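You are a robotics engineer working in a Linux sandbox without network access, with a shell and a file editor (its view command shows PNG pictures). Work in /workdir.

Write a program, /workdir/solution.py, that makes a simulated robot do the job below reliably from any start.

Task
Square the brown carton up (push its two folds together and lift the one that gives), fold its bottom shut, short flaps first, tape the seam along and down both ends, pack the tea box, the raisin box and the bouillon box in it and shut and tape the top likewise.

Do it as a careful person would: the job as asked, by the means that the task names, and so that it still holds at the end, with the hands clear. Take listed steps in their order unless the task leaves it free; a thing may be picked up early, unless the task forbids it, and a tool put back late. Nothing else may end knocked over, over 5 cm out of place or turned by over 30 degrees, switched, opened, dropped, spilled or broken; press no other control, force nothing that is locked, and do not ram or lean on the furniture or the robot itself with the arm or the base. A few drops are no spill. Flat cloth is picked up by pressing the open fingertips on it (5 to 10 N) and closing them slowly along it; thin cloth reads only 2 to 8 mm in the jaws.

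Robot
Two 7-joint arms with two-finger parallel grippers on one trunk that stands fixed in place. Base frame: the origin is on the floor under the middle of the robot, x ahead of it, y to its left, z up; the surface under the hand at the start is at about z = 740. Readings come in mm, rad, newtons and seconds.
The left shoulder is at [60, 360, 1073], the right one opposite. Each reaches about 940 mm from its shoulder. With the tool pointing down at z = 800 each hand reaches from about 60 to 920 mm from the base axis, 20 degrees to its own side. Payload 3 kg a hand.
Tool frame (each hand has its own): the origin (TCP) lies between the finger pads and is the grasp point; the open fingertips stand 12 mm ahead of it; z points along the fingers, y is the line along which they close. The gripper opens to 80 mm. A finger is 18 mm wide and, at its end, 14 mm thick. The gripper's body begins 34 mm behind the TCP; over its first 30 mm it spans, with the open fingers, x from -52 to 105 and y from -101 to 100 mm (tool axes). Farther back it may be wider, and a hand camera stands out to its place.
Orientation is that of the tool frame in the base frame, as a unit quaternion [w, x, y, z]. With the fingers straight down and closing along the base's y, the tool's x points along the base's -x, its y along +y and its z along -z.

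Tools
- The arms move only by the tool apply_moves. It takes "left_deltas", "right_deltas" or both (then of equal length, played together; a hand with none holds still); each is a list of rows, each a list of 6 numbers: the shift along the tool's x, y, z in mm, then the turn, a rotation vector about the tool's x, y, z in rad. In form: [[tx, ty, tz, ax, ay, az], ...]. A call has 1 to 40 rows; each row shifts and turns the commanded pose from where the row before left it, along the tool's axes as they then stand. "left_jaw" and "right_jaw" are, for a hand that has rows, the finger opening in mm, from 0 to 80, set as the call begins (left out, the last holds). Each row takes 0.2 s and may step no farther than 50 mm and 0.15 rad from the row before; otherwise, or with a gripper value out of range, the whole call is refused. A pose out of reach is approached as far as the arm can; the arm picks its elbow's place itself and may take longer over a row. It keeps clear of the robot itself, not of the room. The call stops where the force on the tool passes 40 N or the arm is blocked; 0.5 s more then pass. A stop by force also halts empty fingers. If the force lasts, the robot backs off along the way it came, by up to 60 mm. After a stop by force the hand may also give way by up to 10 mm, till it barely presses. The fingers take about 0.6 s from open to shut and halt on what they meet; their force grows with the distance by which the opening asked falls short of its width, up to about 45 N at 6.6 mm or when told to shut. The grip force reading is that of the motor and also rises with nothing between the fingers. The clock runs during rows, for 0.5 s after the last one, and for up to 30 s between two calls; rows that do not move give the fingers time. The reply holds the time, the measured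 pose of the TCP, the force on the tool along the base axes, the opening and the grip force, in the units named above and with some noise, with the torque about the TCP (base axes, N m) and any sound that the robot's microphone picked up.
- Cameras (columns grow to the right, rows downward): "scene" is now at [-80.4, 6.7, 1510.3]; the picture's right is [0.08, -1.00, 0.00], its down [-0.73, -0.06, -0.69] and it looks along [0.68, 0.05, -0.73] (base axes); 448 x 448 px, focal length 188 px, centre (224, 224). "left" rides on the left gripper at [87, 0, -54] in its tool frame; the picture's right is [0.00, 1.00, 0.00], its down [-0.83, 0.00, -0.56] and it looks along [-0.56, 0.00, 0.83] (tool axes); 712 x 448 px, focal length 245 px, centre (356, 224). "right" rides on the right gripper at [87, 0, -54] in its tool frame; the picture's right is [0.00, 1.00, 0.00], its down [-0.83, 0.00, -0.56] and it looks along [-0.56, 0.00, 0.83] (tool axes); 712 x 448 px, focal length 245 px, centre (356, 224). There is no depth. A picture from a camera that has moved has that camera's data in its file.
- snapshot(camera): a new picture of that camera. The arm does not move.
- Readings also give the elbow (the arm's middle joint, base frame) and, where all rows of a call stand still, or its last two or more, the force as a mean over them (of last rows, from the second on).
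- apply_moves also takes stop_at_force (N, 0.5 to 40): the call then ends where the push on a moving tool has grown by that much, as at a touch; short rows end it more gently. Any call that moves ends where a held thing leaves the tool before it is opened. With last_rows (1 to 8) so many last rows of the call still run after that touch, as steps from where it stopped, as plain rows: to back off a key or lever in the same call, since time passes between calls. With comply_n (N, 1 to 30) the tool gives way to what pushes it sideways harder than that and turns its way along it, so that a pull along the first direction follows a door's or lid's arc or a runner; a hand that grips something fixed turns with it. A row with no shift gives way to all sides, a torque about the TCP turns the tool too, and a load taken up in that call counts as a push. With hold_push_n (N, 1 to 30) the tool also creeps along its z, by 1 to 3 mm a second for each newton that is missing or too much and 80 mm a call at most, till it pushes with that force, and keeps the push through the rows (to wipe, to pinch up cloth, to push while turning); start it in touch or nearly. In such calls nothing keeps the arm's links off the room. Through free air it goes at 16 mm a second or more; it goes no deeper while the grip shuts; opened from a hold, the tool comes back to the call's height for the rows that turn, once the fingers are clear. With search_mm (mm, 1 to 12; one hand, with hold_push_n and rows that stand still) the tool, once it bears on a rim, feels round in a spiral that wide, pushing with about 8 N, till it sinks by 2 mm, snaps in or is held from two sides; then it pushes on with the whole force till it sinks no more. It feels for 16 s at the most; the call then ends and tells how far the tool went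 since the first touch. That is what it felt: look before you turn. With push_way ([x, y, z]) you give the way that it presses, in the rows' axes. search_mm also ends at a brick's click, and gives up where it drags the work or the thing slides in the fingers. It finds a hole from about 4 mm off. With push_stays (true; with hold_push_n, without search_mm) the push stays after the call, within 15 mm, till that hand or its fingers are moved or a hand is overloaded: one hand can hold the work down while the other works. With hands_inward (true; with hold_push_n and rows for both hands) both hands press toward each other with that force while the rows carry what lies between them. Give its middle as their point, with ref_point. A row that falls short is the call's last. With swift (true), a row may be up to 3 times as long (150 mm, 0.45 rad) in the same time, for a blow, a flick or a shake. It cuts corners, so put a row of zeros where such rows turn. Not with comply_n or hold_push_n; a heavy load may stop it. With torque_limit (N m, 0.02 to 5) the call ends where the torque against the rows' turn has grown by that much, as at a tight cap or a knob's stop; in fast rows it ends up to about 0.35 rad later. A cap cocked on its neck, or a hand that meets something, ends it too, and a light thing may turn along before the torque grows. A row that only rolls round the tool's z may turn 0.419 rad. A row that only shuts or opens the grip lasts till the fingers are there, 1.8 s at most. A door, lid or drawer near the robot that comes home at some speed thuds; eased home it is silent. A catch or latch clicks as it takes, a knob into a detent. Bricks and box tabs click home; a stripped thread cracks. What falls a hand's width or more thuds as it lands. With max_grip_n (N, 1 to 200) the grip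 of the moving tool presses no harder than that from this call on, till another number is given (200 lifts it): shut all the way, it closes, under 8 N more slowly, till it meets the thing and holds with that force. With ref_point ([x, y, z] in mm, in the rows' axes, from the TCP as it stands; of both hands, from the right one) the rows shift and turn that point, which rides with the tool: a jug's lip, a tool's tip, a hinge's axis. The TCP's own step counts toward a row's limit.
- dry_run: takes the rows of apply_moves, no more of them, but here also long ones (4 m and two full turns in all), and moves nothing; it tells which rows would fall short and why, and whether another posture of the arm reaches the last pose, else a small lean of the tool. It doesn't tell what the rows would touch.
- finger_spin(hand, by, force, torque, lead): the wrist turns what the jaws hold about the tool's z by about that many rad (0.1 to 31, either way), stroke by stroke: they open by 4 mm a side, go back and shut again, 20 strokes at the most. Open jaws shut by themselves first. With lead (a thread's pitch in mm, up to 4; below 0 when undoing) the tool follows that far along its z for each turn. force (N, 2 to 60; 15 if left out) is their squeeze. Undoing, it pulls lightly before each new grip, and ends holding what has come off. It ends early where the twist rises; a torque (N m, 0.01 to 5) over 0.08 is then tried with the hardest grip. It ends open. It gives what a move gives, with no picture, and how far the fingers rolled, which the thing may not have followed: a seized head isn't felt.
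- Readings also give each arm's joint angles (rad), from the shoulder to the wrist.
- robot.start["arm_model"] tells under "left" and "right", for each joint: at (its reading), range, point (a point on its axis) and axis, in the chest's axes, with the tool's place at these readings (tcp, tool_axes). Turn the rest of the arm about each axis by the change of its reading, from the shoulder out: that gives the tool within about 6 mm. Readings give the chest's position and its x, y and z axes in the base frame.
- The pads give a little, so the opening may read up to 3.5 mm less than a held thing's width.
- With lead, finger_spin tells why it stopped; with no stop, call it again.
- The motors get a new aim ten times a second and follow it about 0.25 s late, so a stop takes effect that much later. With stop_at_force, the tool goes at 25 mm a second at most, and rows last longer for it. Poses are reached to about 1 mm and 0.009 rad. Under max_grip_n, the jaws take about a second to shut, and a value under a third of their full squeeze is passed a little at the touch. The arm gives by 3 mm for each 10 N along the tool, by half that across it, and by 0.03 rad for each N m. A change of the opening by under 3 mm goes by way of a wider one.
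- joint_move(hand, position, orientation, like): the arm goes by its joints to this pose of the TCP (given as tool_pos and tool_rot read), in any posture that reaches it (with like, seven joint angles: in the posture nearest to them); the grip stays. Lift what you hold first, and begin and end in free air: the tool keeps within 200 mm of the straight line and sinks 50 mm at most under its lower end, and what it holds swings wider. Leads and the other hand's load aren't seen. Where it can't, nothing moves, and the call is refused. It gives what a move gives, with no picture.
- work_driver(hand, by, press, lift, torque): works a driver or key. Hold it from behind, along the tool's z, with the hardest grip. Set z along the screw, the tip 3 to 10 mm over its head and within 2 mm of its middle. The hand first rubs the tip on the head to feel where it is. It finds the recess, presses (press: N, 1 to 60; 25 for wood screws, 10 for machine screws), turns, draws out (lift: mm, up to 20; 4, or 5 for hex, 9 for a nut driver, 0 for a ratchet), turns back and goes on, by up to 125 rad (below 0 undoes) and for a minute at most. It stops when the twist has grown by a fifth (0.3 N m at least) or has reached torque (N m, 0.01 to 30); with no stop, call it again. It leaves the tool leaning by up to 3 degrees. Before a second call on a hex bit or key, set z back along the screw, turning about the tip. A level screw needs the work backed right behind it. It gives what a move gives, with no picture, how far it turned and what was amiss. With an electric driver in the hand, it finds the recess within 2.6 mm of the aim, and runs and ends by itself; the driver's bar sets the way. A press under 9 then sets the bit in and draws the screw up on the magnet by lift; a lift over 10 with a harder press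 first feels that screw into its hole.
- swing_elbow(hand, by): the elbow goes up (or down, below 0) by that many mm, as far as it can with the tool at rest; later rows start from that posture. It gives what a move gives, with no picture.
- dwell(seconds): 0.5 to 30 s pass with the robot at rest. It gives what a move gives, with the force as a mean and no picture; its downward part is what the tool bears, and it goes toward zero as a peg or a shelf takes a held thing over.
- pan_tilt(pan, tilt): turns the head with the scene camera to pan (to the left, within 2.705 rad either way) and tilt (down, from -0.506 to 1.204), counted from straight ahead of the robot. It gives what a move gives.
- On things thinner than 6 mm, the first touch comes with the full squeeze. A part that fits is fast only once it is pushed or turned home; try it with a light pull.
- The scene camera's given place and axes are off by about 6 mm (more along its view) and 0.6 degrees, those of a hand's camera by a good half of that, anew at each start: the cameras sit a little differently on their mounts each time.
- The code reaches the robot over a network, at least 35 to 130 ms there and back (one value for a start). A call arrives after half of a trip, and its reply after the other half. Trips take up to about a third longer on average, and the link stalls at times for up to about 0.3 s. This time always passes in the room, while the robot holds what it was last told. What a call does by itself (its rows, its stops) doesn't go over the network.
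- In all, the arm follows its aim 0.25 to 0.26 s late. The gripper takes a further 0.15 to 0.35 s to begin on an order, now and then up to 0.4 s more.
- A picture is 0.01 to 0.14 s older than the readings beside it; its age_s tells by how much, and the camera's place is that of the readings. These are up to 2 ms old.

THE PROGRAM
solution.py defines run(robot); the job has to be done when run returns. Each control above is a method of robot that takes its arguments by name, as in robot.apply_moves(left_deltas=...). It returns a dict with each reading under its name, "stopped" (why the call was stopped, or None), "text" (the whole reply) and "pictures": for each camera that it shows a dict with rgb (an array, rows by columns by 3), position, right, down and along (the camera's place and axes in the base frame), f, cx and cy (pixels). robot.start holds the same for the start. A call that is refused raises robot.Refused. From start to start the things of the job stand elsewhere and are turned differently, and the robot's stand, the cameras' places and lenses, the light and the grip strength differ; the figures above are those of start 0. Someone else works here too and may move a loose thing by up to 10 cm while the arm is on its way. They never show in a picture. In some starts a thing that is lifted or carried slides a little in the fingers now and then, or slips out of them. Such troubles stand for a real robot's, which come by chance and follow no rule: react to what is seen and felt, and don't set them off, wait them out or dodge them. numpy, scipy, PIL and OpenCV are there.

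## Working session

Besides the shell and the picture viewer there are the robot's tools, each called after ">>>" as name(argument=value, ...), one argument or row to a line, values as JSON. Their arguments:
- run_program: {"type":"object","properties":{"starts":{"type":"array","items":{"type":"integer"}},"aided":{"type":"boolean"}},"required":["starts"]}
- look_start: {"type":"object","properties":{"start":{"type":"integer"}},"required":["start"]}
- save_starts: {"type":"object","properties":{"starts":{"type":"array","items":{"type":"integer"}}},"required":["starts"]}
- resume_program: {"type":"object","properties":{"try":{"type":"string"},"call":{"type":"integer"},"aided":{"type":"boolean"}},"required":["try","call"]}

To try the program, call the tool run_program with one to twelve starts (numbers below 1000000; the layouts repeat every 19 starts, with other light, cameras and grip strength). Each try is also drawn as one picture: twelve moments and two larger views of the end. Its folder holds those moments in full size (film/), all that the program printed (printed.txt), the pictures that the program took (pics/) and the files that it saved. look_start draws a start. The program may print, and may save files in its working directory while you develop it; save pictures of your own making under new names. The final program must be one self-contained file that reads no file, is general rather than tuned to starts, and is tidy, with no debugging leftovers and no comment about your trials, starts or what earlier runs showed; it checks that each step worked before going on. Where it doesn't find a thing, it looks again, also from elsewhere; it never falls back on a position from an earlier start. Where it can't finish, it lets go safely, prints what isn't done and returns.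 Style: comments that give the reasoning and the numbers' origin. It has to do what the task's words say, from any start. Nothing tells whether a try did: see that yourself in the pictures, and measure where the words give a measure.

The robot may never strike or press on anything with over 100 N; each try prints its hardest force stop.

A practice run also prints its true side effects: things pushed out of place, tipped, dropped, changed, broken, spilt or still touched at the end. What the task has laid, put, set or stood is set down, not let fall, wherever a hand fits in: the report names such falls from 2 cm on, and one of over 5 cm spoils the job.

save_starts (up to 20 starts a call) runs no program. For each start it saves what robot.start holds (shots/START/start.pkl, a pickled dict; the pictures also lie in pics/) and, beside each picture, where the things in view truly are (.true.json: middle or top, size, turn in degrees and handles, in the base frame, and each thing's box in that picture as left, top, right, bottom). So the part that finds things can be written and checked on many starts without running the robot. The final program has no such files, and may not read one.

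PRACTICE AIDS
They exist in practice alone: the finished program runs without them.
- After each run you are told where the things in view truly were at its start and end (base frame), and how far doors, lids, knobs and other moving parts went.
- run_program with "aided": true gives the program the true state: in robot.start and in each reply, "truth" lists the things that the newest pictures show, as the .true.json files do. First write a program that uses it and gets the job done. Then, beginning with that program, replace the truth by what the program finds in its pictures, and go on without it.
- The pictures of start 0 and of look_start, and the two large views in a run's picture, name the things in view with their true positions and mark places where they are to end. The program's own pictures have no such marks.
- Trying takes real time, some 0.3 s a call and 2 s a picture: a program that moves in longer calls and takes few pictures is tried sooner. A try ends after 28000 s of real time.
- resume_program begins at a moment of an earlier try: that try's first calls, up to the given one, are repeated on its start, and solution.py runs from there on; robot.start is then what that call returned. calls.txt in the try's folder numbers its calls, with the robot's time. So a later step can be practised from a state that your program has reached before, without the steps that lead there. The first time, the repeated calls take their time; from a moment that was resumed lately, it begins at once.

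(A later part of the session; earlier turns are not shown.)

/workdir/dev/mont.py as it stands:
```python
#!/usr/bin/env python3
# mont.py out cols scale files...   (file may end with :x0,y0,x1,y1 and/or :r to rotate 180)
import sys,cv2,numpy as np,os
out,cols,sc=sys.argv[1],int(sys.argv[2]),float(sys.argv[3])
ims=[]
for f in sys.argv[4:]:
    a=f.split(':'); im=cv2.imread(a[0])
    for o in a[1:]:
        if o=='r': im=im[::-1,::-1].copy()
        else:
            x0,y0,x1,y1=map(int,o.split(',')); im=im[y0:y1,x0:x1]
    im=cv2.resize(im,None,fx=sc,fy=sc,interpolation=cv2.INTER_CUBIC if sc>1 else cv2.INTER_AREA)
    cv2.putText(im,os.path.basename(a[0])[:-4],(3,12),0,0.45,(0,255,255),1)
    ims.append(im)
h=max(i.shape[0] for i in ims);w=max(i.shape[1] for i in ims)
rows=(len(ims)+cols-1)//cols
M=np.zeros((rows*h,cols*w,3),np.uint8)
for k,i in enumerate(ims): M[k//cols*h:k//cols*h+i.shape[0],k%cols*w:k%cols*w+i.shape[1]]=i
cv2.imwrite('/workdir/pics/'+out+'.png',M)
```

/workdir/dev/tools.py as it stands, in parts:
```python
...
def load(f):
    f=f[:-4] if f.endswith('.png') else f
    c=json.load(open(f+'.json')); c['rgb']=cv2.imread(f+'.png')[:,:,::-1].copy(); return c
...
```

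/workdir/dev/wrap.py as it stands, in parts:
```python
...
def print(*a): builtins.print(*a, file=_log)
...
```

```bash
cd /workdir && sed -n 860,1250p solution.py
```

```text
        out = (SHOULDERS[hand] - place) * (1, 1, 0)
        poses = (with_point(HEEL, leaning(turn(Z, aside - twist / 2) @ out / norm(out), lean), place)
                 for aside in (0, 25, -25, 50, -50, 75, -75) for lean in (0, 10, 20, 30, 40))
        pose = next((pose for pose in poses if all(self.gets_to(hand, shifted(pose, up * Z)) for up in (0, 20))), None)
        if pose is None:
            raise Trouble("the fingers cannot get there")
        back = -45 * pose[1][:, 2]
        self.rig.go(hand, shifted(pose, 2 * back + 40 * Z), shifted(pose, back + 20 * Z), jaw=jaw)
        if self.rig.go(hand, shifted(pose, 20 * Z), shifted(pose, -12 * Z), stop_at_force=6):
            start, *stops = (Frame(*(place + by)[:2], twist * k / len(path)) for k, by in enumerate([0] + path))
            pressed = start.local(self.rig.pose(hand)[0] - depth * Z), pose[1]
            self.rig.go(hand, *(frame.pose(pressed) for frame in [start] + stops), step=8)
        self.rig.go(hand, *(shifted(self.rig.aim[hand], by) for by in (20 * Z, 2 * back + 40 * Z)))

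    def hover(self, hand, thing, grasp, height=110):
        """Follows a thing till a picture shows it where it was thought: from over its grasp, if there is one."""
        for _ in range(6):
            before, pose = thing.state.copy(), grasp()
            self.rig.go(hand, shifted(pose, height * Z) if pose else overlooking(hand, thing.frame().origin), jaw=80)
            if not self.find(thing, self.look(hand)):
                self.seek(hand, thing)
            if norm(thing.state - before) < 12:
                return
        raise Trouble(f"the {thing.name} does not stay in its place")

    def seek(self, hand, thing):
        """Looks for a thing from several places, and in each way that it can lie."""
        views, stops = [], [stops[hand] for stops in SURVEY]
        poses = [(vec(x, y + 100 * SIDES[hand], 1040), leaning(heading(side), 0)) for x, y, side in stops]
        self.rig.go(hand, at_height(self.rig.aim[hand], 1040))
        for pose in poses + [self.lookout(hand, 50)]:
            self.rig.go(hand, pose)
            views = views[-1:] + self.look(hand)
            if self.find(thing, views):
                return
        raise Trouble(f"the {thing.name} is not to be seen")

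    def take(self, hand, pose, width, force=200):
        """Grips what is at the pose. Returns whether it was still there."""
        self.rig.go(hand, shifted(pose, 110 * Z), shifted(pose, 45 * Z), jaw=width + 16, step=20)
        # A touch in the last 5 is only the hand meeting the gun's handle; an earlier one is a finger on top.
        blocked = self.rig.go(hand, pose, stop_at_force=8) and self.rig.pose(hand)[0][2] > pose[0][2] + 5
        if not blocked and abs(self.rig.grip(hand, 0, force) - width) < 6:
            self.loads[hand] = pose
            return True
        self.rig.grip(hand, min(80, max(width, self.rig.width(hand)) + 16))
        self.rig.go(hand, shifted(pose, 110 * Z))
        return False

    def carry(self, hand, *poses, **options):
        """Moves with a thing in the hand. Returns whether it is still there."""
        try:
            self.rig.go(hand, *poses, **{"step": 30, **options})
        except Trouble:
            # A stop halts empty fingers too, so only shutting them again tells whether they are empty.
            with contextlib.suppress(Trouble):
                self.rig.go(hand, self.rig.aim[hand], jaw=0, rest=6)
            if self.rig.width(hand) > 12:
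                raise
        if self.rig.width(hand) <= 12:
            print("Something slipped out of the", hand, "hand.")
            del self.loads[hand]
        return hand in self.loads

    def lower(self, hand, pose):
        """Brings what the hand carries down by feel, since it may have slid in the fingers."""
        height = np.clip(self.rig.aim[hand][0][2] - pose[0][2], 40, 200)
        return (self.carry(hand, shifted(pose, height * Z), shifted(pose, 40 * Z))
                and self.carry(hand, shifted(pose, -6 * Z), stop_at_force=6))

    def release(self, hand, width):
        self.rig.grip(hand, min(width, 80))
        del self.loads[hand]

    def put(self, hand, pose):
        if self.lower(hand, pose):
            self.release(hand, self.rig.width(hand) + 16)
            self.rig.shift(hand, 110 * Z)

    def hold_on(self, box, leans=(0, 10, -10, 20, -20), depth=8.0):
        """A grip across the box's width, in the box's frame; None if the left arm or its fingers cannot get there."""
        if self.room(box, box.frame()) < -2:
            return None
        box.state[2] = 120 + wrap(box.state[2] - 120, 180)      # the half turn that suits the wrist
        holds = ((vec(0, 0, box.base + box.size[2] - depth), leaning(X, lean)) for lean in leans)
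        return next((hold for hold in holds if all(self.gets_to("left", box.frame().pose(shifted(hold, up * Z)))
                                                     for up in (0, 50))), None)

    def approach(self, box, **grip):
        """Hovers over a box, or as near as the hand gets. Returns the grip, if there is one."""
        def grasp():
            hold = self.hold_on(box, **grip)
            return hold and box.frame().pose(hold)
        self.hover("left", box, grasp)
        return self.hold_on(box, **grip)

    def room(self, box, place, mine=finger_room, theirs=footprint):
        """The least gap between a rectangle of the box at that place and one of each other box."""
        return min((gap(mine(box, place), theirs(other)) for other in self.boxes if other is not box), default=math.inf)

    def parking_place(self, box):
        """The free place nearest the table's front left corner, with room for the fingers at every box."""
        half = box.size / 2
        for x in np.arange(self.table.front + half[1] + 15, 810, 4):
            for y in np.arange(min(self.table.left - half[0] - 8, 420), self.spot.origin[1] + WORK_ROOM + half[0], -8):
                place = Frame(x, y, 90)
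                if (self.room(box, place, footprint) > 12 and self.room(box, place) > 2
                        and self.room(box, place, footprint, finger_room) > 2):
                    return place
        return None

    def pull_free(self, box):
        """Drags a box that is too far away, or too near something else, to where it can be gripped."""
        now, carton = box.frame(), footprint(self.carton)
        berth = 90 if self.carton.attitude == "standing" else 20

        def cost(by):
            end = Frame(*(now.origin + by)[:2], now.yaw)
            x, y = footprint(box, end).T
            gaps = [x.min() - self.table.front, self.table.left - y.max(), gap(footprint(box, end), carton) - berth,
                    self.room(box, now.toward(end, 0.5), footprint), self.room(box, end, footprint),
                    self.room(box, end)]
            too_far = max(0, norm((end.origin - SHOULDERS["left"])[:2]) - 770)
            return sum(3 * max(0, 6 - width) for width in gaps) + too_far + 0.1 * norm(by)

        by = min((length * heading(way) for length in (25, 50, 80) for way in range(0, 360, 20)), key=cost)
        far = {hand: norm((now.origin - SHOULDERS[hand])[:2]) for hand in SIDES}
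        hand, idle = ("right", "left") if far["left"] > max(far["right"], 880) else ("left", "right")
        # The fingers press toward the arm's side, but 20 inside the edge, so that the box does not tip.
        inner = np.maximum(box.size[:2] / 2 - 20, 0)
        near = np.clip(0.06 * now.local(SHOULDERS[hand])[:2], -inner, inner)
        self.step_aside(idle)
        self.drag(hand, now.points((*near, box.base + box.size[2])), [by], 0, jaw=0, depth=2)
        self.step_aside("right")
        box.state[:2] += by[:2]

    def out_of_the_way(self, box):
        return (footprint(box)[:, 1].min() > self.spot.origin[1] + WORK_ROOM - 6
                and self.hold_on(box, **PACKING_GRIP) is not None)

    def park(self, box):
        """Takes a box one step toward the side of the table: drags it free, or carries it there."""
        hold = self.approach(box)
        if hold is None:
            return self.pull_free(box)
        place, grasp = self.parking_place(box), box.frame().pose(hold)
        if place and self.take("left", grasp, box.size[1], BOX_SQUEEZE) and self.carry("left", shifted(grasp, 60 * Z)):
            self.put("left", place.pose(hold))
            box.state[:] = *self.rig.aim["left"][0][:2], place.yaw
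            if not self.find(box, self.look("left")):
                self.seek("left", box)

    def clear_room(self):
        """Parks the boxes that lie where the carton will be worked on, or too far away to be packed."""
        for _ in range(12):
            waiting = [box for box in self.boxes if not self.out_of_the_way(box)]
            if not waiting:
                return
            box = min(waiting, key=lambda other: (self.hold_on(other) is None, other.state[0]))
            if not self.parking_place(box):
                # A box that lies askew at the side wastes room there.
                box = max(self.boxes, key=lambda other: (other not in waiting) * (1 + abs(cos(other.state[2]))))
            self.park(box)
        raise Trouble("the boxes are still in the way")

    # ---- setting the carton up

    def lay_straight(self):
        """Slides the flat carton to the work spot, with its folds left and right."""
        goal = Frame(self.table.front + 112, self.spot.origin[1] - 70, 90)
        for _ in range(8):
            self.see_carton()
            now = self.carton.frame()
            way, twist = goal.origin - now.origin, wrap(goal.yaw - now.yaw)
            if norm(way) < 15 and abs(twist) < 7:
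                return
            # It is turned only at the spot, where its corners sweep nothing.
            twist = np.clip(twist, -50, 50) if norm(way) < 50 or abs(twist) < 8 else 0
            # Friction lets it turn much more easily while it also slides, so a turn goes by a detour.
            detour = way / 2 - min(40, 3 * abs(twist)) * Y
            self.drag("right", now.origin + (TABLE + 2 * BOARD) * Z, [detour, way], twist, jaw=80, depth=9)
            self.carton.state[:3] += *way[:2], twist
        raise Trouble("the flat carton would not slide into place")

    def open_up(self):
        """Pushes the two folds together and lifts the right one, which gives, along its arc."""
        if self.carton.state[3] > 170:
            self.lay_straight()
        rig, fold, first = self.rig, (LENGTH + WIDTH) / 2, 178 - self.carton.state[3]
        x, y, _ = self.carton.frame().points((WIDTH / 2 * (cos(first) - 1), 0, 0))
        # As it opens the carton is slid to the right, so that the left hand's camera stays clear of the boxes.
        start, end = (Frame(x, at, self.carton.state[2] - 90) for at in (y, self.spot.origin[1] - 125))

        def left(frame, angle, push, up=0.0):
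            # A push on the upper layer would hold the fold shut, so at first only the fingers' edges touch, on the
            # lower one. They stay just off the table, on which they would jam, and lean back as their wall comes over.
            z, lean, overhang = (np.interp(angle, (8, 20, 50, 65, 90, 100, 115), values) for values in (
                (2.6, 3.6, 4.5, 8, 13, 20, 35), (6, 5, 4, 11, 22, 31, 44), (0, 0.5, 1.5, 0.5, 2, 5, 18)))
            return frame.pose(with_point(TOE, leaning(Y, lean), (0, fold + overhang - push, TABLE + z + up)))

        def right(frame, angle, push, up=0.0):
            y, z = WIDTH * (1 - cos(angle)) + push - fold, TABLE + 9 + WIDTH * sin(angle) + up
            return frame.pose(with_point(TOE - 7 * Z, leaning(-Y, -11 - angle / 4), (0, y, z)))

        def hands(frame, angle, push, up=0.0):
            return {"left": left(frame, angle, push, up), "right": right(frame, angle, push, up + 4 * (angle < 10))}

        with self.leading_to(Carton("lying", False, *end.points((0, 30, 0))[:2], end.yaw + 90, corner=114)):
            rig.move([hands(start, first, -15, 110)], jaws=both(60))
            rig.move([hands(start, first, -10, 14)], step=20)
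            # Only the flat carton needs a hard push, of 20 to 25 N.
            arc = [hands(start.toward(end, np.interp(angle, (max(first, 60), 105), (0, 1))), angle,
                         np.interp(angle, (8, 20, 35, 60), (13, 9, 5, 2))) for angle in span(first, 115, 8)]
            for _ in range(3):
                rig.move([hands(start, first, -10, up) for up in (-1, 0)], step=2)
                rig.move(arc[:2], step=3, rest=5)
                rig.move(arc[2:7], step=7.5, rest=2)
                if abs(rig.force("right")[1]) < 23:
                    break
                # The push has not eased, so the carton is rising without opening. It is laid down again.
                rig.move(arc[6::-1] + [hands(start, first, -10)], step=7.5)
            else:
                raise Trouble("the carton rises flat")
            rig.move(arc[7:] + [{"right": right(end, angle, 0)} for angle in (105, 95, 85, 75)], step=7.5)
            rig.move([{"left": shifted(rig.aim["left"], vec(0, 30, 130)),
                       "right": shifted(rig.aim["right"], vec(0, -60, 60))}])
        if self.carton.state[3] > 130:
            raise Trouble("the carton fell flat again")

    def stand_up(self):
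        """Takes the open sleeve between both hands and tips it onto one end, at the work spot."""
        rig, frame, spot = self.rig, self.carton.frame(90), self.spot
        squeeze, lying, standing = END - 3.5, BOARD + WIDTH / 2, TABLE + OPEN
        with self.leading_to(Carton("standing", False, *spot.origin[:2], 92, corner=78)):
            rig.move([clamp(frame, 0, TABLE + lying + 130, 180, -20), clamp(frame, 0, TABLE + lying, 145, -40)],
                     jaws=both(50))
            rig.move([clamp(frame, 0, TABLE + lying, half, -40) for half in (135, 125, 118, 113, 109, 106, squeeze)])
            # The sleeve's lowest edge is kept 8 over the table while it turns.
            rig.move([clamp(frame.toward(spot, tip / 90), 0, TABLE + 8 + OPEN * sin(tip) + lying * cos(tip),
                            squeeze, tip - 40) for tip in span(0, 90, 5)]
                     + [clamp(spot, 0, standing - 1, squeeze, 50)], step=6)
            rig.move([clamp(spot, 0, standing, half, 50) for half in (107, 111, 116, 122, 130)]
                     + [clamp(spot, 0, standing + 60, 190, 20), clamp(spot, 0, standing + OPEN + 50, 190, 0)])

    def shear(self, by):
        """Pushes the end walls of the standing sleeve past each other, and brings it back to the work spot."""
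        def hands(frame, angle, half, z=TABLE + OPEN):
            return {hand: frame.pose(with_point(TOE, leaning(side * Y, 45),
                                                (side * END * sin(angle), side * (half - END * (1 - cos(angle))), z)))
                    for hand, side in SIDES.items()}

        frame, spot, high, rooms = self.carton.frame(90), self.spot, TABLE + 2 * OPEN + 50, (30, 22, 15, 8, 3, -2)
        self.rig.move([hands(frame, 0, 190, high), hands(frame, 0, 160)], jaws=both(80))
        self.rig.move([hands(frame, 0, END + room) for room in rooms]
                      + [hands(frame, angle, END - 6) for angle in span(0, by, 3)], rest=3)
        self.rig.move([hands(spot.toward(frame, angle / by), angle, END - 6) for angle in span(by, 0, 3)]
                      + [hands(spot, 0, END + room) for room in rooms[::-1]] + [hands(spot, 0, 180, high)])
        self.carton.state[:4] = *spot.origin[:2], 90, 90
        self.see_carton()

    def square(self):
        """Shears the sleeve past square by as much as its corners spring back, and corrects by what is then seen."""
        shears = {"open": 38.0, "back": -22.0}
        for _ in range(4):
            way = "open" if self.carton.state[3] < 90 else "back"
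            self.shear(shears[way])
            # Within 3 degrees of square the short flaps slide down between the long ones.
            skew = self.carton.state[3] - 90.5
            if abs(skew) < 3:
                return
            shears[way] -= skew
        raise Trouble("the carton would not stay square")

    # ---- shutting an end

    def fold_short_flaps(self):
        """Folds both short flaps well into the carton, so that they spring back no farther than half shut."""
        frame, crease = self.carton.frame(90), self.carton.middle + SHORT_CREASE

        def hands(fold, up=0.0, out=0.0):
            # Turned by 28 degrees, the gripper's body just passes between the upright long flaps.
            radius = np.interp(fold, (-50, -10, 90, 130), (60, 50, 48, 44))
            return {hand: frame.pose(at_flap(vec(10, side * (END + out), crease + up), side * Y, fold, radius,
                                             turn(X, -45 * side) @ turn(Z, -28 * side) @ DOWN))
                    for hand, side in SIDES.items()}

        first = min(self.carton.flaps[:2]) - 15
        self.rig.move([hands(first, 110, 35), hands(first, 15, 35)], jaws=both(0))
        self.rig.move([hands(fold) for fold in span(first, 120, 6)], step=10, rest=4)
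        self.feel(SIDES, Z, 2, "a short flap")
        self.rig.move([hands(fold) for fold in span(120, 15, 15)] + [hands(10, 60), hands(10, 130, 40)])
        self.carton.flaps[:2] = 60
        self.see_carton()

    def pinch(self, frame, up=0.0):
        """The right hand at the upright long flap on the carton's -b side."""
        return frame.pose((vec(0, -SIDE, self.carton.rim + 50 + up), DOWN))

    def pinch_flap(self):
        lean = 62 * sin(self.carton.flaps[3])
        frame = self.carton.frame()
        over = shifted(self.pinch(frame), frame.R @ (lean * Y))
        self.rig.go("right", shifted(over, 90 * Z), shifted(over, 50 * Z), jaw=50)
        if self.rig.go("right", over, self.pinch(frame), stop_at_force=12) or not 0.5 < self.rig.grip("right", 0) < 7:
            raise Trouble("the long flap did not come between the fingers")

    def swivel(self, yaw):
        """Turns the carton by the pinched flap, and brings it back to the work spot."""
        start, end = self.carton.frame(), Frame(*self.spot.origin[:2], yaw)
        self.rig.go("right", *(self.pinch(start.toward(end, part), 0.5) for part in span(0, 1, 0.07)))
        self.rig.grip("right", 40)
        self.rig.shift("right", 80 * Z)
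        self.carton.state[:3] = *end.origin[:2], yaw
        self.see_carton()

    def folding(self, hand, fold, up=0.0, out=0.0):
        """An open hand at the outside of the long flap on its side. The left one works toward the near end."""
        side, left = SIDES[hand], hand == "left"
        radius = np.interp(fold, (0, 40, 85), (60 if left else 69, 55, 50))
        return self.carton.frame().pose(at_flap(vec(-35 * left, side * (SIDE + out), self.carton.rim + up), side * Y,
                                                fold, radius, leaning(side * Y, 40 if left else 45)))

    def fold_long_flaps(self):
        """Folds the long flaps over the short ones, one after the other."""
        rig, flaps = self.rig, self.carton.flaps

        def holding(up):
            return self.carton.frame().pose(with_point(HEEL, leaning(Y, 8), (0, 30, self.carton.rim + up)))

        # A left finger on each short flap keeps them under the long one, and the carton on the table.
        first = min(flaps[3], 10) - 20
        rig.move([{"left": holding(110), "right": self.folding("right", first, up=60, out=10)},
                  {"right": self.folding("right", first)}], jaws=both(80))
        if max(flaps[2:]) < 25:
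            rig.go("left", *(holding(up) for up in [80, *span(55, -12 if self.carton.sealed else -3, 8)]))
        rig.go("right", *(self.folding("right", fold) for fold in span(first, 80, 5)), step=8)
        rig.go("left", holding(110))
        rig.go("right", self.folding("right", 92, up=-8), step=4)
        self.feel(["right"], Z, 6, "the first long flap")
        first = min(flaps[2], 10) - 20
        rig.go("left", self.folding("left", first, 110, 35), self.folding("left", first, 10, 35))
        rig.go("left", *(self.folding("left", fold) for fold in span(first, 85, 5)), step=12)
        # The left hand takes over both long flaps, so that the right one is free for the tape gun.
        rig.go("left", *(on_seam(self.carton.frame(), -45, 0, self.carton.rim + up) for up in (7, -6)), step=6)
        rig.go("right", self.folding("right", 90, up=40), self.lookout("right"))
        rig.press("left", -Z, HOLD)
        flaps[:] = 90
        self.see_carton(["right"])

    def hold_down(self, x, y):
        above, near, on = (on_seam(self.carton.frame(), x, y, self.carton.rim + up) for up in (70, 12, -6))
        self.rig.go("left", above, near, jaw=80, step=25)
        self.rig.go("left", on, step=4, rest=3)
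        self.rig.press("left", -Z, HOLD)

    # ---- taping

    def rolling(self, x, z, pitch, y=0.0):
        """The right hand with the gun upright, its roller at x and z from the seam's middle.

        The handle is tipped back by `pitch`, or by as much more as the arm needs to get there.
        """
        gun = turn(Y, -pitch) @ axes(-Y, -Z)
        grip = vec(x, y, self.carton.rim + z) + gun @ (GUN_GRIP - GUN_ROLLER)
        pose = self.carton.frame().pose((grip, gun @ GUN_HOLD))
        return pose if pitch >= 20 or reaches("right", pose) else self.rolling(x, z, pitch + 2, y)

    def roll_over(self, twist, dip):
        """Turns a fallen gun about its handle, on free table beside the carton, and lets it settle on its next side."""
        # The gripper's body, 101 to each side and 34 behind the TCP, has to stay off the table.
        height = TABLE + 14 + 101 * abs(sin(twist)) - 34 * cos(twist)
        place, R = self.clearing + height * Z, turn(Y, dip) @ turn(X, twist) @ GUN_HOLD
        if self.lower("right", (place, R)):
            self.release("right", 80)
            aside = place - 160 * R[:, 2] * (0, 1, 1)
            self.rig.go("right", (aside, R), (aside + 100 * Z, R), step=20)
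        self.gun.state[:3] = place[0] - self.gun.grip[0], place[1], 0

    def gun_grasp(self):
        """The pose in which to take the gun; None if it lies against the carton, too far off or the wrong way round."""
        grasp = self.gun.grasp()
        return grasp if abs(wrap(self.gun.state[2] - 20)) < 100 and self.gets_to("right", grasp, spare=0) else None

    def pull_gun_free(self):
        """Drags the gun by its reel onto free table, first away from the carton. There its handle is swung round."""
        gun = self.gun
        reel = gun.points(GUN_REEL, gun.state)
        top = vec(*reel.mean(axis=0)[:2], reel[:, 2].max())
        way = self.clearing - top * (1, 1, 0)
        if norm(way) > 70:
            if not self.gun_home:
```

```bash
cd /workdir && sed -n 1250,1640p solution.py
```

```text
            if not self.gun_home:
                way *= 35 / norm(way)       # it has not fallen, so it is to end near where it lies
            self.drag("right", top, [way * Y, way], 0, jaw=16, depth=4)
            gun.state[:2] += way[:2]
        else:
            end, swing = gun.points(GUN_GRIP - 80 * X, gun.state) + 8 * Z, np.clip(wrap(20 - gun.state[2]), -110, 110)
            arc = [turn(Z, by) @ (end - top) + top - end for by in span(0, swing, 15)]
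            self.drag("right", end, arc, 0, jaw=0, depth=4)
            gun.state[2] += swing

    def fetch_gun(self):
        """Takes the gun up. After a slip it is found, set right and taken again."""
        for _ in range(12):
            # Only the red hub is sure to be known from close by.
            self.hover("right", self.gun, lambda: not self.gun.roll and self.gun_grasp(), height=160)
            grasp = self.gun_grasp()
            if grasp is None:
                self.pull_gun_free()
            elif self.gun.roll:
                if self.take("right", grasp, self.gun.width) and self.carry("right", shifted(grasp, 80 * Z)):
                    self.roll_over(*RIGHTING[self.gun.roll])
            elif self.take("right", grasp, self.gun.width):
                self.loads["right"] = self.gun_home = self.gun_home or grasp
                if self.carry("right", shifted(grasp, 60 * Z)):
                    return
        raise Trouble("the tape gun would not come into the hand")

    def bring_gun(self):
        """Fetches the gun and brings it round to the carton's far end, upright."""
        for _ in range(4):
            self.fetch_gun()
            beside = self.rolling(AT_WALL, LOW - self.carton.rim, 40, -260)
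            corner = self.rolling(AT_WALL + 25, -TAIL, 15, -110)
            if self.carry("right", beside, corner, self.rolling(AT_WALL + 15, -TAIL, 0)):
                # Unless the gun has slid by 20 or more, its handle is right under the lens, up to the picture's top.
                view, = self.look("right")
                if view.mask("red")[:10].mean() > 0.12:
                    return
                if self.carry("right", shifted(corner, 30 * Z), shifted(beside, 90 * Z)):
                    self.put("right", (self.clearing + (TABLE + GUN_HEIGHT) * Z, GUN_HOLD))
            self.see_carton(["right"])
        raise Trouble("the tape gun would not stay in the hand")

    def roll_tape(self):
        """Rolls one strip up the far end, along the seam and down the near end, and tears it off on the blade."""
        frame, rim, rig = self.carton.frame(), self.carton.rim, self.rig
        wall, top, slack = AT_WALL, AT_WALL - END, np.zeros(3)

        def roll(*stations, step=6):
            rig.go("right", *(shifted(self.rolling(*station), slack) for station in stations), step=step, rest=5)

        def press(toward, least):
            slack[:] += rig.press("right", frame.R @ toward, least, weight)

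        rig.press("left", -Z, HOLD)
        roll((wall + 15, -TAIL, 0))
        # The tape sticks from about 4 N on. The handle points along the push as nearly as the arm can reach.
        weight, width = rig.force("right"), rig.width("right")
        roll((wall - 6, -TAIL, 0))
        press(-X, 5.2)
        roll((wall - 6, -2, 0), (wall - 8, 6, 5), (wall - 17, 8, 8), (wall - 28, top - 6, 8))
        # In a weak grip the gun gives way, and the roller stays caught on the edge till it is eased up.
        while (rig.force("right") - weight) @ frame.R @ X > 3 or rig.width("right") > width + 1:
            slack[2] += 2.5
            if slack[2] > 18:
                raise Trouble("the roller does not get over the edge")
            roll((wall - 28, top - 6, 8))
        press(-Z, 7)
        roll((35, top - 6, 8), step=8)
        press(-Z, 7)
        # The tape holds the far half shut now, so the left hand makes way and comes down behind the roller.
        rig.go("left", on_seam(frame, -45, 120, rim + 73), on_seam(frame, 35, 120, rim + 73))
        slack[:2] = 0
        roll((-85, top - 6, 14), step=10)
        press(-Z, 6)
        self.hold_down(55, 48)
        roll((1 - wall, top - 5, 30), (-9 - wall, 7, 40), (-9 - wall, -11, 85), (5 - wall, -11, 85), step=8)
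        press(X, 6)
        roll((6 - wall, -TAIL, 85))
        press(X, 6)
        roll((-25 - wall, -TAIL, 85))
        for away in (70, 90, 110, 130, 150):
            roll((-away - wall, 5 - TAIL, 35), step=12)
            if rig.heard("snap"):
                break
        else:
            raise Trouble("the tape did not tear off")
        self.fresh_tape = True
        rig.go("left", on_seam(frame, 35, 120, rim + 110), self.lookout("left"))
        self.carry("right", self.rolling(-165, 5 - TAIL, 25, -125), self.rolling(-20, LOW - rim, 35, -240),
                   shifted(self.gun_home, 60 * Z))

    def taped(self):
        """Whether tape shows along the seam, down the far end and down the near one."""
        def deeper(view, strip):
            """How much deeper a brown the strip is than the card on both sides: 0.3 to 0.6 for tape."""
            middle, *beside = (np.median(view.read(view.tint, view.project(frame.points(
                [(x, y + dy, rim + z) for x, z in strip for dy in (-8, 8)]))), axis=0) for y in (0, -55, 55))
            return min((middle - beside) @ heading(300)[:2])

        views = self.see_carton()
        frame, rim = self.carton.frame(), self.carton.rim
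        self.rig.move([{"left": frame.pose((172 * heading(42) + (rim + 65) * Z, leaning(heading(42), -10))),
                        "right": frame.pose((150 * heading(205) + (rim + 65) * Z, leaning(heading(205), 0)))}])
        far, near = self.look(*SIDES)
        self.rig.move([{hand: self.lookout(hand) for hand in SIDES}])
        ends = [deeper(view, [(end * (END + BOARD / 2), -z) for z in range(16, 33, 4)])
                for view, end in ((far, 1), (near, -1))]
        # Glare pales the glossy tape, so each stretch is judged by its better view, and two of seven are excused.
        seam = [max(deeper(view, [(x + dx, BOARD / 2) for dx in range(-12, 13, 4)]) for view in views)
                for x in range(-90, 91, 30)]
        return vec(sorted(seam)[2], *ends) > 0.13

    def put_gun_back(self):
        """Lays the gun where it was taken from, and picks it up once more if it fell short of there."""
        for _ in range(3):
            if "right" not in self.loads:
                self.fetch_gun()
            self.put("right", self.gun_home)
            self.rig.go("right", shifted(self.gun_home, 170 * Z), jaw=80)
            if self.find(self.gun, self.look("right")):
                miss = row(self.gun_home, self.gun.grasp())
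                if norm(miss[:3]) < 25 and norm(miss[3:]) < math.radians(12):
                    self.gun_home = None
                    return
        raise Trouble("the tape gun is not back in its place")

    def turn_round(self):
        """Turns the shut carton end for end between both hands, in the three strokes that the arms can reach."""
        def hands(frame, room, up=0.0):
            return clamp(frame, 0, self.carton.rim - 27 + up, half + room, 0, lean=15)

        for quarter, half, yaw in ((0, SIDE, 48), (90, END, 132), (180, SIDE, 180)):
            self.carton.state[2] = 70 + wrap(self.carton.state[2] - 70, 180)
            if self.carton.state[2] > yaw - 20:
                continue
            start, end = self.carton.frame(quarter), Frame(*self.spot.origin[:2], yaw - quarter)
            self.rig.move([hands(start, 30, 90), hands(start, 28)], jaws=both(50))
            self.rig.move([hands(start, room) for room in (18, 11, 6, 1, -3.5)], rest=3)
            self.feel(SIDES, start.R @ Y, 3, "the carton")
            self.rig.move([hands(start.toward(end, part), -3.5, 1) for part in span(0, 1, 0.06)], step=12)
            self.rig.move([hands(end, room) for room in (3, 10, 28)] + [hands(end, 30, 90)])
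            self.carton.state[:3] = *end.origin[:2], wrap(yaw, 180)
            self.see_carton()

    def tape(self):
        if abs(self.carton.state[2]) > 20:
            self.turn_round()
        for _ in range(3):
            if not self.fresh_tape:
                if min(self.carton.flaps[2:]) < 80 and self.rig.force("left")[2] < HOLD / 2:
                    self.fold_long_flaps()
                if self.rig.force("left")[2] < HOLD / 2:
                    self.hold_down(-45, 0)
                self.bring_gun()
                self.roll_tape()
            self.put_gun_back()
            seam, far_end, near_end = self.taped()
            self.fresh_tape = False
            if seam and near_end:
                if far_end:
                    return
                # At the far end the gun is a long lever, too long for a weak grip. At the near end it is not.
                self.turn_round()
        raise Trouble("the tape does not cover the seam and both ends")

    def turn_seam_ahead(self):
        self.pinch_flap()
        self.swivel(0)

    # ---- packing

    def tip_over(self):
        """Tips the carton toward the robot by a quarter turn, which is all that the wrists have room for."""
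        rig, frame, spot = self.rig, self.carton.frame(), self.spot
        squeeze, on_end = SIDE - 3.5, LENGTH / 2 + BOARD
        # Where the hands hold, and how high that is before and after. The second hold is
        # 12 nearer the opening, so that the grippers end clear of the table.
        x, before, below, attitude = {"standing": (0, OPEN, on_end, "on end"),
                                      "on end": (12, on_end, SEALED + 12, "standing")}[self.carton.attitude]
        with self.leading_to(Carton(attitude, True, *spot.origin[:2], 0)):
            rig.move([clamp(frame, x, 1020, 170, 10), clamp(frame, x, TABLE + before, 120, 50)], jaws=both(50))
            rig.move([clamp(frame, x, TABLE + before, half, 50) for half in (105, 95, 88, 83, 78, squeeze)], rest=3)
            self.feel(SIDES, Y, 3, "the carton")
            rig.move([clamp(frame.toward(spot, tip / 90), x * (1 - tip / 90),
                            TABLE + 6 + before * cos(tip) + below * sin(tip), squeeze, 50 - tip)
                      for tip in span(0, 90, 6)], step=8)
            rig.move([clamp(spot, 0, TABLE + below, half, -40) for half in (squeeze, 83)], step=3)
            rig.move([clamp(spot, 0, TABLE + below, 97, -40), clamp(spot, 0, 920, 115, -20),
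                      clamp(spot, 0, 1000, 140, 0)])

    def bend_out(self, frame, hands, half, crease, farthest, leans):
        """Bends flaps outward so far that they stay out, since the hand is wider than the opening."""
        def at(fold, up=0.0):
            lean = np.interp(fold, (-120, 0), leans)
            return {hand: frame.pose(at_flap(vec(0, SIDES[hand] * half, self.carton.middle + crease + up),
                                             SIDES[hand] * Y, fold, 56, leaning(SIDES[hand] * Y, lean), inside=True))
                    for hand in hands}

        self.rig.move([at(4, 70)], jaws=dict.fromkeys(hands, 70))
        self.rig.move([at(fold) for fold in span(4, farthest, 6)], step=10, rest=4)
        self.feel(hands, Z, 1.5, "a flap")
        self.rig.move([at(fold) for fold in span(farthest, -30, 15)] + [at(-30, 80)])

    def spread_long_flap(self):
        """Bends one long flap out and turns it toward the robot. The other stays upright, to hold the carton by."""
        self.pinch_flap()
        if self.carton.flaps[2] > -40:
            self.bend_out(self.carton.frame(), ["left"], SIDE, LONG_CREASE, -130, (15, 36))
            self.rig.go("left", shifted(self.lookout("left"), 100 * Y))
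            self.carton.flaps[2] = -66
        self.swivel(90)

    def spread_short_flaps(self):
        self.bend_out(self.carton.frame(90), SIDES, END, SHORT_CREASE, -120, (25, 25))
        self.carton.flaps[:2] = -60
        self.see_carton()

    def within(self, y, z, roll=0.0):
        """The hand in the carton, z above its floor. Off the middle it must roll, for its body to clear the rim."""
        return self.carton.frame(90).pose((vec(-4, y, TABLE + 2 * BOARD + z), turn(X, roll) @ leaning(-X, -12)))

    def stow(self, box, side):
        """Sets the box in the hand down: at the carton's right end (side -1), its left end (1) or between (0).

        Returns whether it stayed in the hand till then.
        """
        roll, width = 20 * side, self.rig.width("left")
        pose = self.within(48 * side, (box.size.min() + 2) * cos(roll) + width / 2 * abs(sin(roll)), roll)
        way = at_height(self.rig.aim["left"], OVER_FLAPS), at_height(pose, OVER_FLAPS), shifted(pose, 110 * Z)
        if not (self.carry("left", *way) and self.carry("left", shifted(pose, -4 * Z), stop_at_force=5)):
            return False
        if self.rig.pose("left")[0][2] > self.carton.rim - 12:
            raise Trouble(f"the {box.name} does not go down into the carton")
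        self.release("left", width + 7)
        if side:
            # The tilted box leans on the upper finger, and settles flat as that draws back. The lower finger
            # then nudges it to the wall, which leaves room for the fingers in the middle.
            self.rig.shift("left", self.carton.frame(90).R @ vec(0, 8 * side, 2), step=2, rest=2)
            if self.rig.grip("left", 26, BOX_SQUEEZE) > 29:
                self.rig.grip("left", width + 7)    # it had not settled, and must not come up with the hand
        return True

    def look_inside(self, box):
        """The box's y and yaw in the carton; None unless its colour covers a third of its smaller face there."""
        self.rig.go("left", at_height(self.rig.aim["left"], OVER_FLAPS))
        self.see_carton(["left"])
        frame = self.carton.frame(90)
        floor = np.array([(x, y, TABLE + 40) for x in range(-74, 75, 2) for y in range(-104, 105, 2)])
        for aside in (0, 80):       # glare may pale the box from one place
            self.rig.go("left", frame.pose((vec(45, aside, 1000), DOWN)), jaw=80)
            view, = self.look("left")
            mask = view.mask(box.colours[0] + " inside").astype(np.float32)
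            blot = floor[view.read(mask, view.project(frame.points(floor))) > 0.5]
            if 4 * len(blot) > box.size[0] * box.size.min() / 3:
                break
        else:
            return None
        (xx, xy), (_, yy) = np.cov(blot[:, :2].T)
        return blot[:, 1].mean(), math.degrees(math.atan2(2 * xy, xx - yy)) / 2

    def touch_inside(self, pose, jaw):
        """Lowers the empty hand into the carton till it touches. Returns how far short of the pose it stays."""
        self.rig.go("left", at_height(pose, OVER_FLAPS), shifted(pose, 110 * Z), jaw=jaw)
        self.rig.go("left", pose, stop_at_force=4)
        return self.rig.pose("left")[0][2] - pose[0][2]

    def slide_inside(self, y):
        """Slides the box that lies at y to the carton's middle, under the shut fingertips."""
        # They touch 9 inside the TCP, which cannot come nearer the middle than 13 while the hand is rolled.
        side, start = np.sign(y), min(abs(y) + 19, 84)
        poses = [self.within(side * at, 40, side * np.interp(at, (13, 40), (14, 25)))
                 for at in span(start, max(13, start - 1.2 * abs(y)), 5)]
        up = self.touch_inside(poses[0], 0)
        # Under a harder push the box would take the carton along.
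        self.rig.go("left", *(shifted(pose, up * Z) for pose in poses[:1] * 3 + poses),
                    hold_push_n=3, push_way=(-Z @ poses[0][1]).tolist())

    def retrieve(self, box):
        """Grips a box that slipped into the carton, in the middle, where the hand fits. Returns whether it could."""
        for _ in range(8):
            seen = self.look_inside(box)
            if not seen or norm(self.carton.frame().origin - self.spot.origin) > 60:
                break
            y, yaw = seen
            if abs(y) > 10:
                self.slide_inside(y)
                continue
            opening = min(80, np.median(box.size) + 12 + 1.5 * abs(y) + abs(yaw) / 3)
            self.touch_inside(self.within(0, box.size.min() - 2), opening)
            if self.rig.grip("left", 0, BOX_SQUEEZE) > 12:
                self.loads["left"] = box.home
                return True
        print(f"The {box.name} stays in the carton as it fell.")
        return False

    def fetch_box(self, box):
        """Lifts a box and turns it for packing before it comes over the flaps. Returns whether it is in the hand."""
        self.step_aside(*SIDES)
        hold = self.approach(box, **PACKING_GRIP)
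        if hold is None:
            self.park(box)
            return False
        box.home = box.frame().pose(hold)
        return (self.take("left", box.home, box.size[1], BOX_SQUEEZE)
                and self.carry("left", at_height(box.home, OVER_FLAPS))
                and self.carry("left", at_height(self.within(210, 0), OVER_FLAPS)))

    def pack(self, name, side):
        box, set_down = next(box for box in self.boxes if name in box.colours), False
        for _ in range(9):
            inside = box.home and self.look_inside(box)
            in_place = inside and abs(inside[0] - side * (LENGTH - box.size[1]) / 2) < 30
            if set_down and in_place or inside and not self.retrieve(box):
                return self.boxes.remove(box)
            set_down = (inside or self.fetch_box(box)) and self.stow(box, side)
        raise Trouble(f"the {box.name} is not in the carton")

    # ---- when a step fails

    def let_go(self):
        """Backs both hands out of the work, and sets what they carry down where it came from."""
        for hand in reversed(SIDES):
            clear = [shifted(self.rig.aim[hand], by) for by in (70 * Z, 120 * Z - 50 * X)]
            if hand in self.loads and self.carry(hand, *clear):
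                self.put(hand, self.loads[hand])
        for hand in SIDES:
            if 1.5 < self.rig.width(hand) < 12:
                self.rig.grip(hand, 30)
        backed = {hand: shifted(pose, -50 * pose[1][:, 2]) for hand, pose in self.rig.aim.items()}
        raised = {hand: at_height(pose, max(1050, pose[0][2])) for hand, pose in backed.items()}
        self.rig.move([backed, raised], step=15)

    def attempt(self, name, step):
        """Does a step, and after a mishap takes a fresh look and does it again, three times at most."""
        for _ in range(3):
            try:
                return step()
            except Trouble as trouble:
                print(f"Trying again to {name}: {trouble}")
            self.let_go()
            if self.spot:
                self.see_carton()
        return step()

    def steps(self):
        def shutting(end):
            return [(f"fold the {end}'s short flaps", self.fold_short_flaps),
                    (f"turn the {end}'s seam ahead", self.turn_seam_ahead),
                    (f"fold the {end}'s long flaps", self.fold_long_flaps),
                    (f"tape the {end}", self.tape)]

        return [("find the things", self.survey),
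                ("make room", self.clear_room),
                ("open the carton", self.open_up),
                ("stand it up", self.stand_up),
                ("square it", self.square),
                *shutting("bottom"),
                ("tip the carton on end", self.tip_over),
                ("tip it onto its bottom", self.tip_over),
                ("spread a long flap", self.spread_long_flap),
                ("spread the short flaps", self.spread_short_flaps),
                ("pack the tea box", lambda: self.pack("tea", -1)),
                ("pack the raisin box", lambda: self.pack("raisin", 1)),
                ("pack the bouillon box", lambda: self.pack("bouillon", 0)),
                *shutting("top")]


def run(robot):
    job = Job(robot)
    steps = job.steps()
    for number, (name, step) in enumerate(steps):
        try:
            job.attempt(name, step)
        except Trouble as trouble:
            print(f"Could not {name}: {trouble}")
            print("Not done:", "; ".join(name for name, _ in steps[number:]))
            try:
                job.let_go()
            except Trouble as hindrance:
                print("Could not clear the hands:", hindrance)
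            return
    print("The carton is packed and taped.")
```

```bash
cd /workdir && cat runs/105_start408/printed.txt; grep -n snapshot runs/105_start408/calls.txt | head -20; for f in runs/105_start408/pics/0[0-6]*_left.json; do echo $f $(python3 -c "import json,sys; d=json.load(open('$f')); print({k:d[k] for k in d if k in ('position','time','age_s')})"); done
```

```text
Trying again to make room: stopped in row 3 (left hand): the force on the tool passed its limit at 40 N (the readings are from after the stop); the commanded pose is now the measured one
The carton is packed and taped.
2:2 2.9 s snapshot
3:3 3.1 s snapshot
5:5 5.2 s snapshot
6:6 5.4 s snapshot
8:8 9.8 s snapshot
9:9 9.9 s snapshot
11:11 19.1 s snapshot
20:20 35.0 s snapshot
22:22 38.7 s snapshot
31:31 54.3 s snapshot
33:33 56.9 s snapshot
41:41 74.2 s snapshot
42:42 74.3 s snapshot
44:44 76.2 s snapshot
52:52 90.9 s snapshot
61:61 106.3 s snapshot
66:66 114.2 s snapshot
67:67 114.4 s snapshot
74:74 132.3 s snapshot
75:75 132.5 s snapshot
runs/105_start408/pics/000_left.json {'position': [331.1, 580.9, 1050.6], 'age_s': 0.098}
runs/105_start408/pics/002_left.json {'position': [503.7, 179.1, 1074.5], 'age_s': 0.107}
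runs/105_start408/pics/006_left.json {'position': [564.7, -45.9, 1073.4], 'age_s': 0.118}
runs/105_start408/pics/009_left.json {'position': [675.0, 276.1, 1073.9], 'age_s': 0.107}
runs/105_start408/pics/013_left.json {'position': [506.8, -67.4, 935.5], 'age_s': 0.101}
runs/105_start408/pics/024_left.json {'position': [574.8, 374.5, 935.9], 'age_s': 0.097}
runs/105_start408/pics/027_left.json {'position': [672.8, 157.3, 928.2], 'age_s': 0.12}
runs/105_start408/pics/038_left.json {'position': [652.7, 390.6, 928.9], 'age_s': 0.089}
runs/105_start408/pics/040_left.json {'position': [642.3, 25.1, 1055.8], 'age_s': 0.099}
runs/105_start408/pics/051_left.json {'position': [537.3, 198.8, 1081.0], 'age_s': 0.107}
runs/105_start408/pics/055_left.json {'position': [639.0, 26.5, 1053.7], 'age_s': 0.096}
runs/105_start408/pics/065_left.json {'position': [708.7, 71.9, 925.5], 'age_s': 0.089}
```

```bash
cd /workdir && python3 dev/mont.py m 2 1 runs/105_start408/pics/002_left.png runs/105_start408/pics/040_left.png runs/105_start408/pics/055_left.png runs/105_start408/pics/065_left.png
```

```text
(no output)
```

View /workdir/pics/m.png

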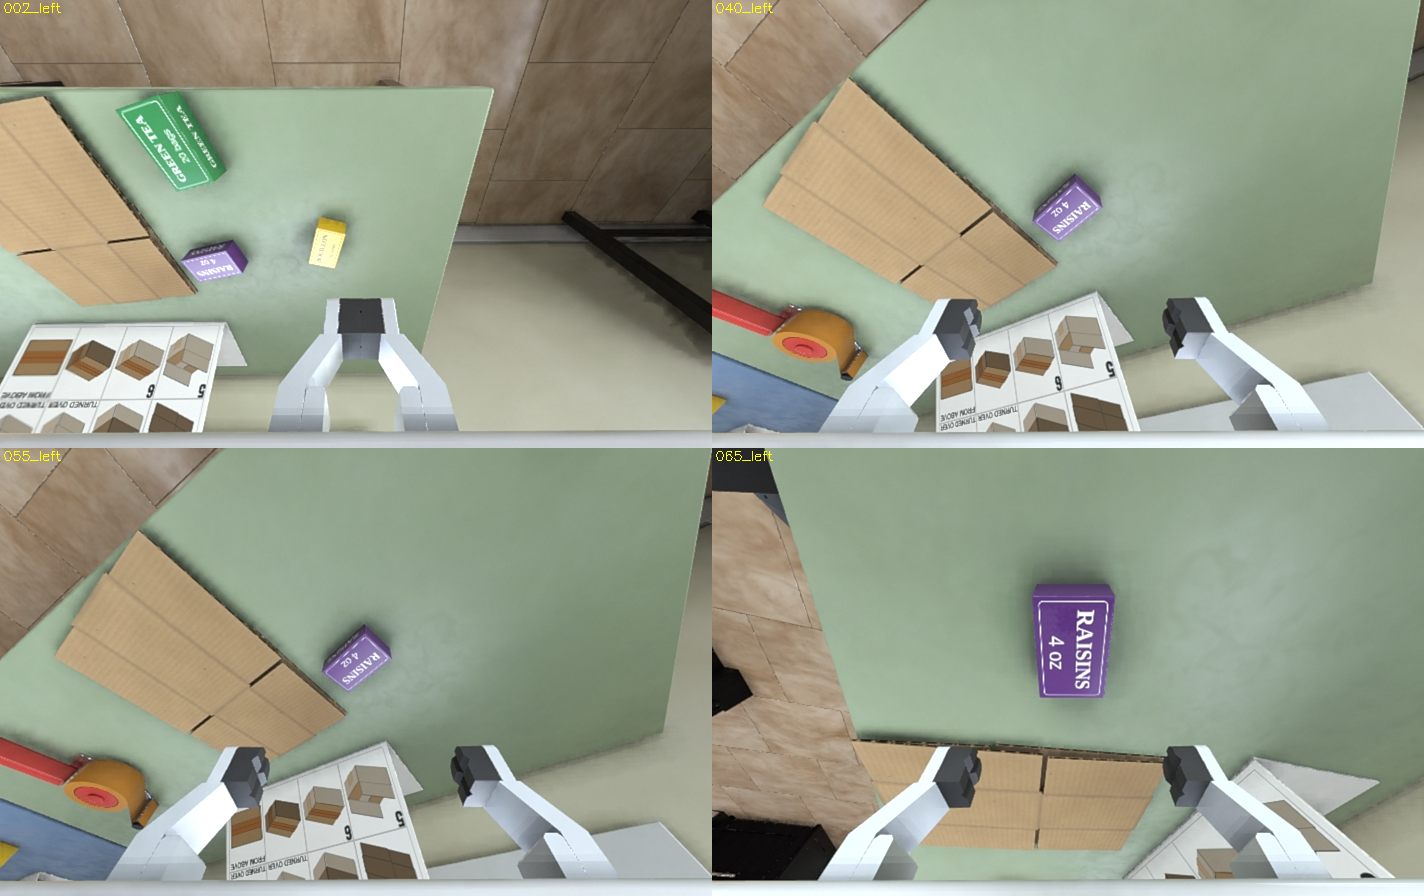

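```bash
cd /workdir && cat > solution.py <<'EOF'
def run(robot):
    print(robot.start["text"][:1500])
EOF
```

```text
(no output)
```

>>> resume_program(
  try="105_start408",
  call=36,
)

```text
start 408: the program ran to its end; ended at 64 s after 0 calls; force stops 1, the hardest at 40 N; side effects: give raisin is still touched; picture: runs/106_start408/film.png
truly, at the start (base frame, mm): tea box middle [590.0, -45.0, 760.0], turned -165.0 degrees; brown carton inside top [797.0, -231.0, 818.0], turned -172.0 degrees; raisin box middle [793.0, -64.0, 755.0], turned -75.0 degrees; bouillon box middle [754.0, 132.0, 756.0], turned 164.0 degrees; brown carton right wall middle [625.0, -301.0, 744.0], turned to 2.0 degrees (shut 90.0, open 0.0); brown carton right top flap middle [637.0, -385.0, 744.0], turned to -0.0 degrees (shut 90.0, open 0.0); brown carton back wall middle [655.0, -296.0, 751.0], turned to 178.0 degrees (shut 90.0, open 0.0); brown carton back top flap middle [668.0, -384.0, 751.0], turned to 0.0 degrees (shut 90.0, open 0.0); brown carton right bottom flap middle [613.0, -217.0, 744.0], turned to -0.0 degrees (shut 90.0, open 0.0); brown carton back bottom flap middle [642.0, -209.0, 751.0], turned to 0.0 degrees (shut 90.0, open 0.0)
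truly, at the end (base frame, mm): tea box middle [571.0, 288.0, 760.0], turned 90.0 degrees; brown carton inside top [797.0, -231.0, 818.0], turned -172.0 degrees; raisin box middle [793.0, -65.0, 755.0], turned -75.0 degrees; bouillon box middle [651.0, 305.0, 756.0], turned 90.0 degrees; brown carton front bottom flap middle [791.0, -187.0, 742.0], turned to 0.0 degrees (shut 90.0, open 0.0); brown carton left bottom flap middle [821.0, -187.0, 748.0], turned to 0.0 degrees (shut 90.0, open 0.0); brown carton back bottom flap middle [642.0, -209.0, 751.0], turned to 0.0 degrees (shut 90.0, open 0.0); brown carton left wall middle [833.0, -271.0, 748.0], turned to 2.0 degrees (shut 90.0, open 0.0); brown carton back wall middle [655.0, -296.0, 751.0], turned to 178.0 degrees (shut 90.0, open 0.0); brown carton right top flap middle [637.0, -385.0, 744.0], turned to -0.0 degrees (shut 90.0, open 0.0); brown carton back top flap middle [668.0, -384.0, 751.0], turned to 0.0 degrees (shut 90.0, open 0.0); brown carton left top flap middle [845.0, -355.0, 748.0], turned to 0.0 degrees (shut 90.0, open 0.0); brown carton front top flap middle [816.0, -363.0, 742.0], turned to 0.0 degrees (shut 90.0, open 0.0); leaflet middle [1079.0, -320.0, 873.0], turned -90.0 degrees; red tape gun middle [754.0, -666.0, 769.0], turned 10.0 degrees
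truly, parts that move: brown carton right wall turns from 90 (shut) to 0 (open) degrees: 2 at the start, 2 to 2 on the way, 2 at the end; brown carton right top flap turns from 90 (shut) to 0 (open) degrees: -0 at the start, -0 to -0 on the way, -0 at the end; brown carton back wall turns from 90 (shut) to 0 (open) degrees: 178 at the start, 178 to 178 on the way, 178 at the end; brown carton back top flap turns from 90 (shut) to 0 (open) degrees: 0 at the start, 0 to 0 on the way, 0 at the end; brown carton right bottom flap turns from 90 (shut) to 0 (open) degrees: -0 at the start, -0 to -0 on the way, -0 at the end; brown carton back bottom flap turns from 90 (shut) to 0 (open) degrees: 0 at the start, 0 to 0 on the way, 0 at the end; brown carton front top flap turns from 90 (shut) to 0 (open) degrees: 0 at the start, 0 to 0 on the way, 0 at the end; brown carton left wall turns from 90 (shut) to 0 (open) degrees: 2 at the start, 2 to 2 on the way, 2 at the end
time: 63.7
left_tool_pos: [783.5, -45.9, 784.8]
left_tool_rot: [0.17, 0.248, 0.953, -0.045]
left_wrist_force: [-0.1, -0.1, -0.3]
left_moment: [0.03, 0.02, -0.02]
left_width: 9.4
left_finger_force: 1.5
left_joint angles: [0.246, 1.225, 0.428, 1.045, -0.606, 0.618, 0.267]
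left_elbow: [364.2, 248.6, 1107.6]
right_tool_pos: [577.8, -399.9, 1048.3]
right_tool_rot: [0.11, -0.533, 0.836, 0.071]
right_wrist_force: [0.2, -0.1, 0.7]
right_moment: [-0.02, 0.0, 0.04]
right_width: 0.0
right_finger_force: 17.6
right_joint angles: [-0.279, -0.091, 0.133, 2.262, 0.332, 0.923, -1.477]
right_elbow: [116.4, -363.9, 1396.9]
left joints allow a turn about the tool's z of: [4.014, -2.269]
chest position: [-0.1, 0.3, 1073.0]
chest axes: [[1.0, 0.0, 0.0], [0.0, 1.0, 0.0], [0.0, 0.0, 1.0]]
head pan, tilt: [-0.185, 0.826]
stops so far: 1, the hardest at 40 N
stopped in row 3 (left hand): the force on the tool passed its limit at 40 N (the readings are from after the stop); the commanded pose is now the measured one
```

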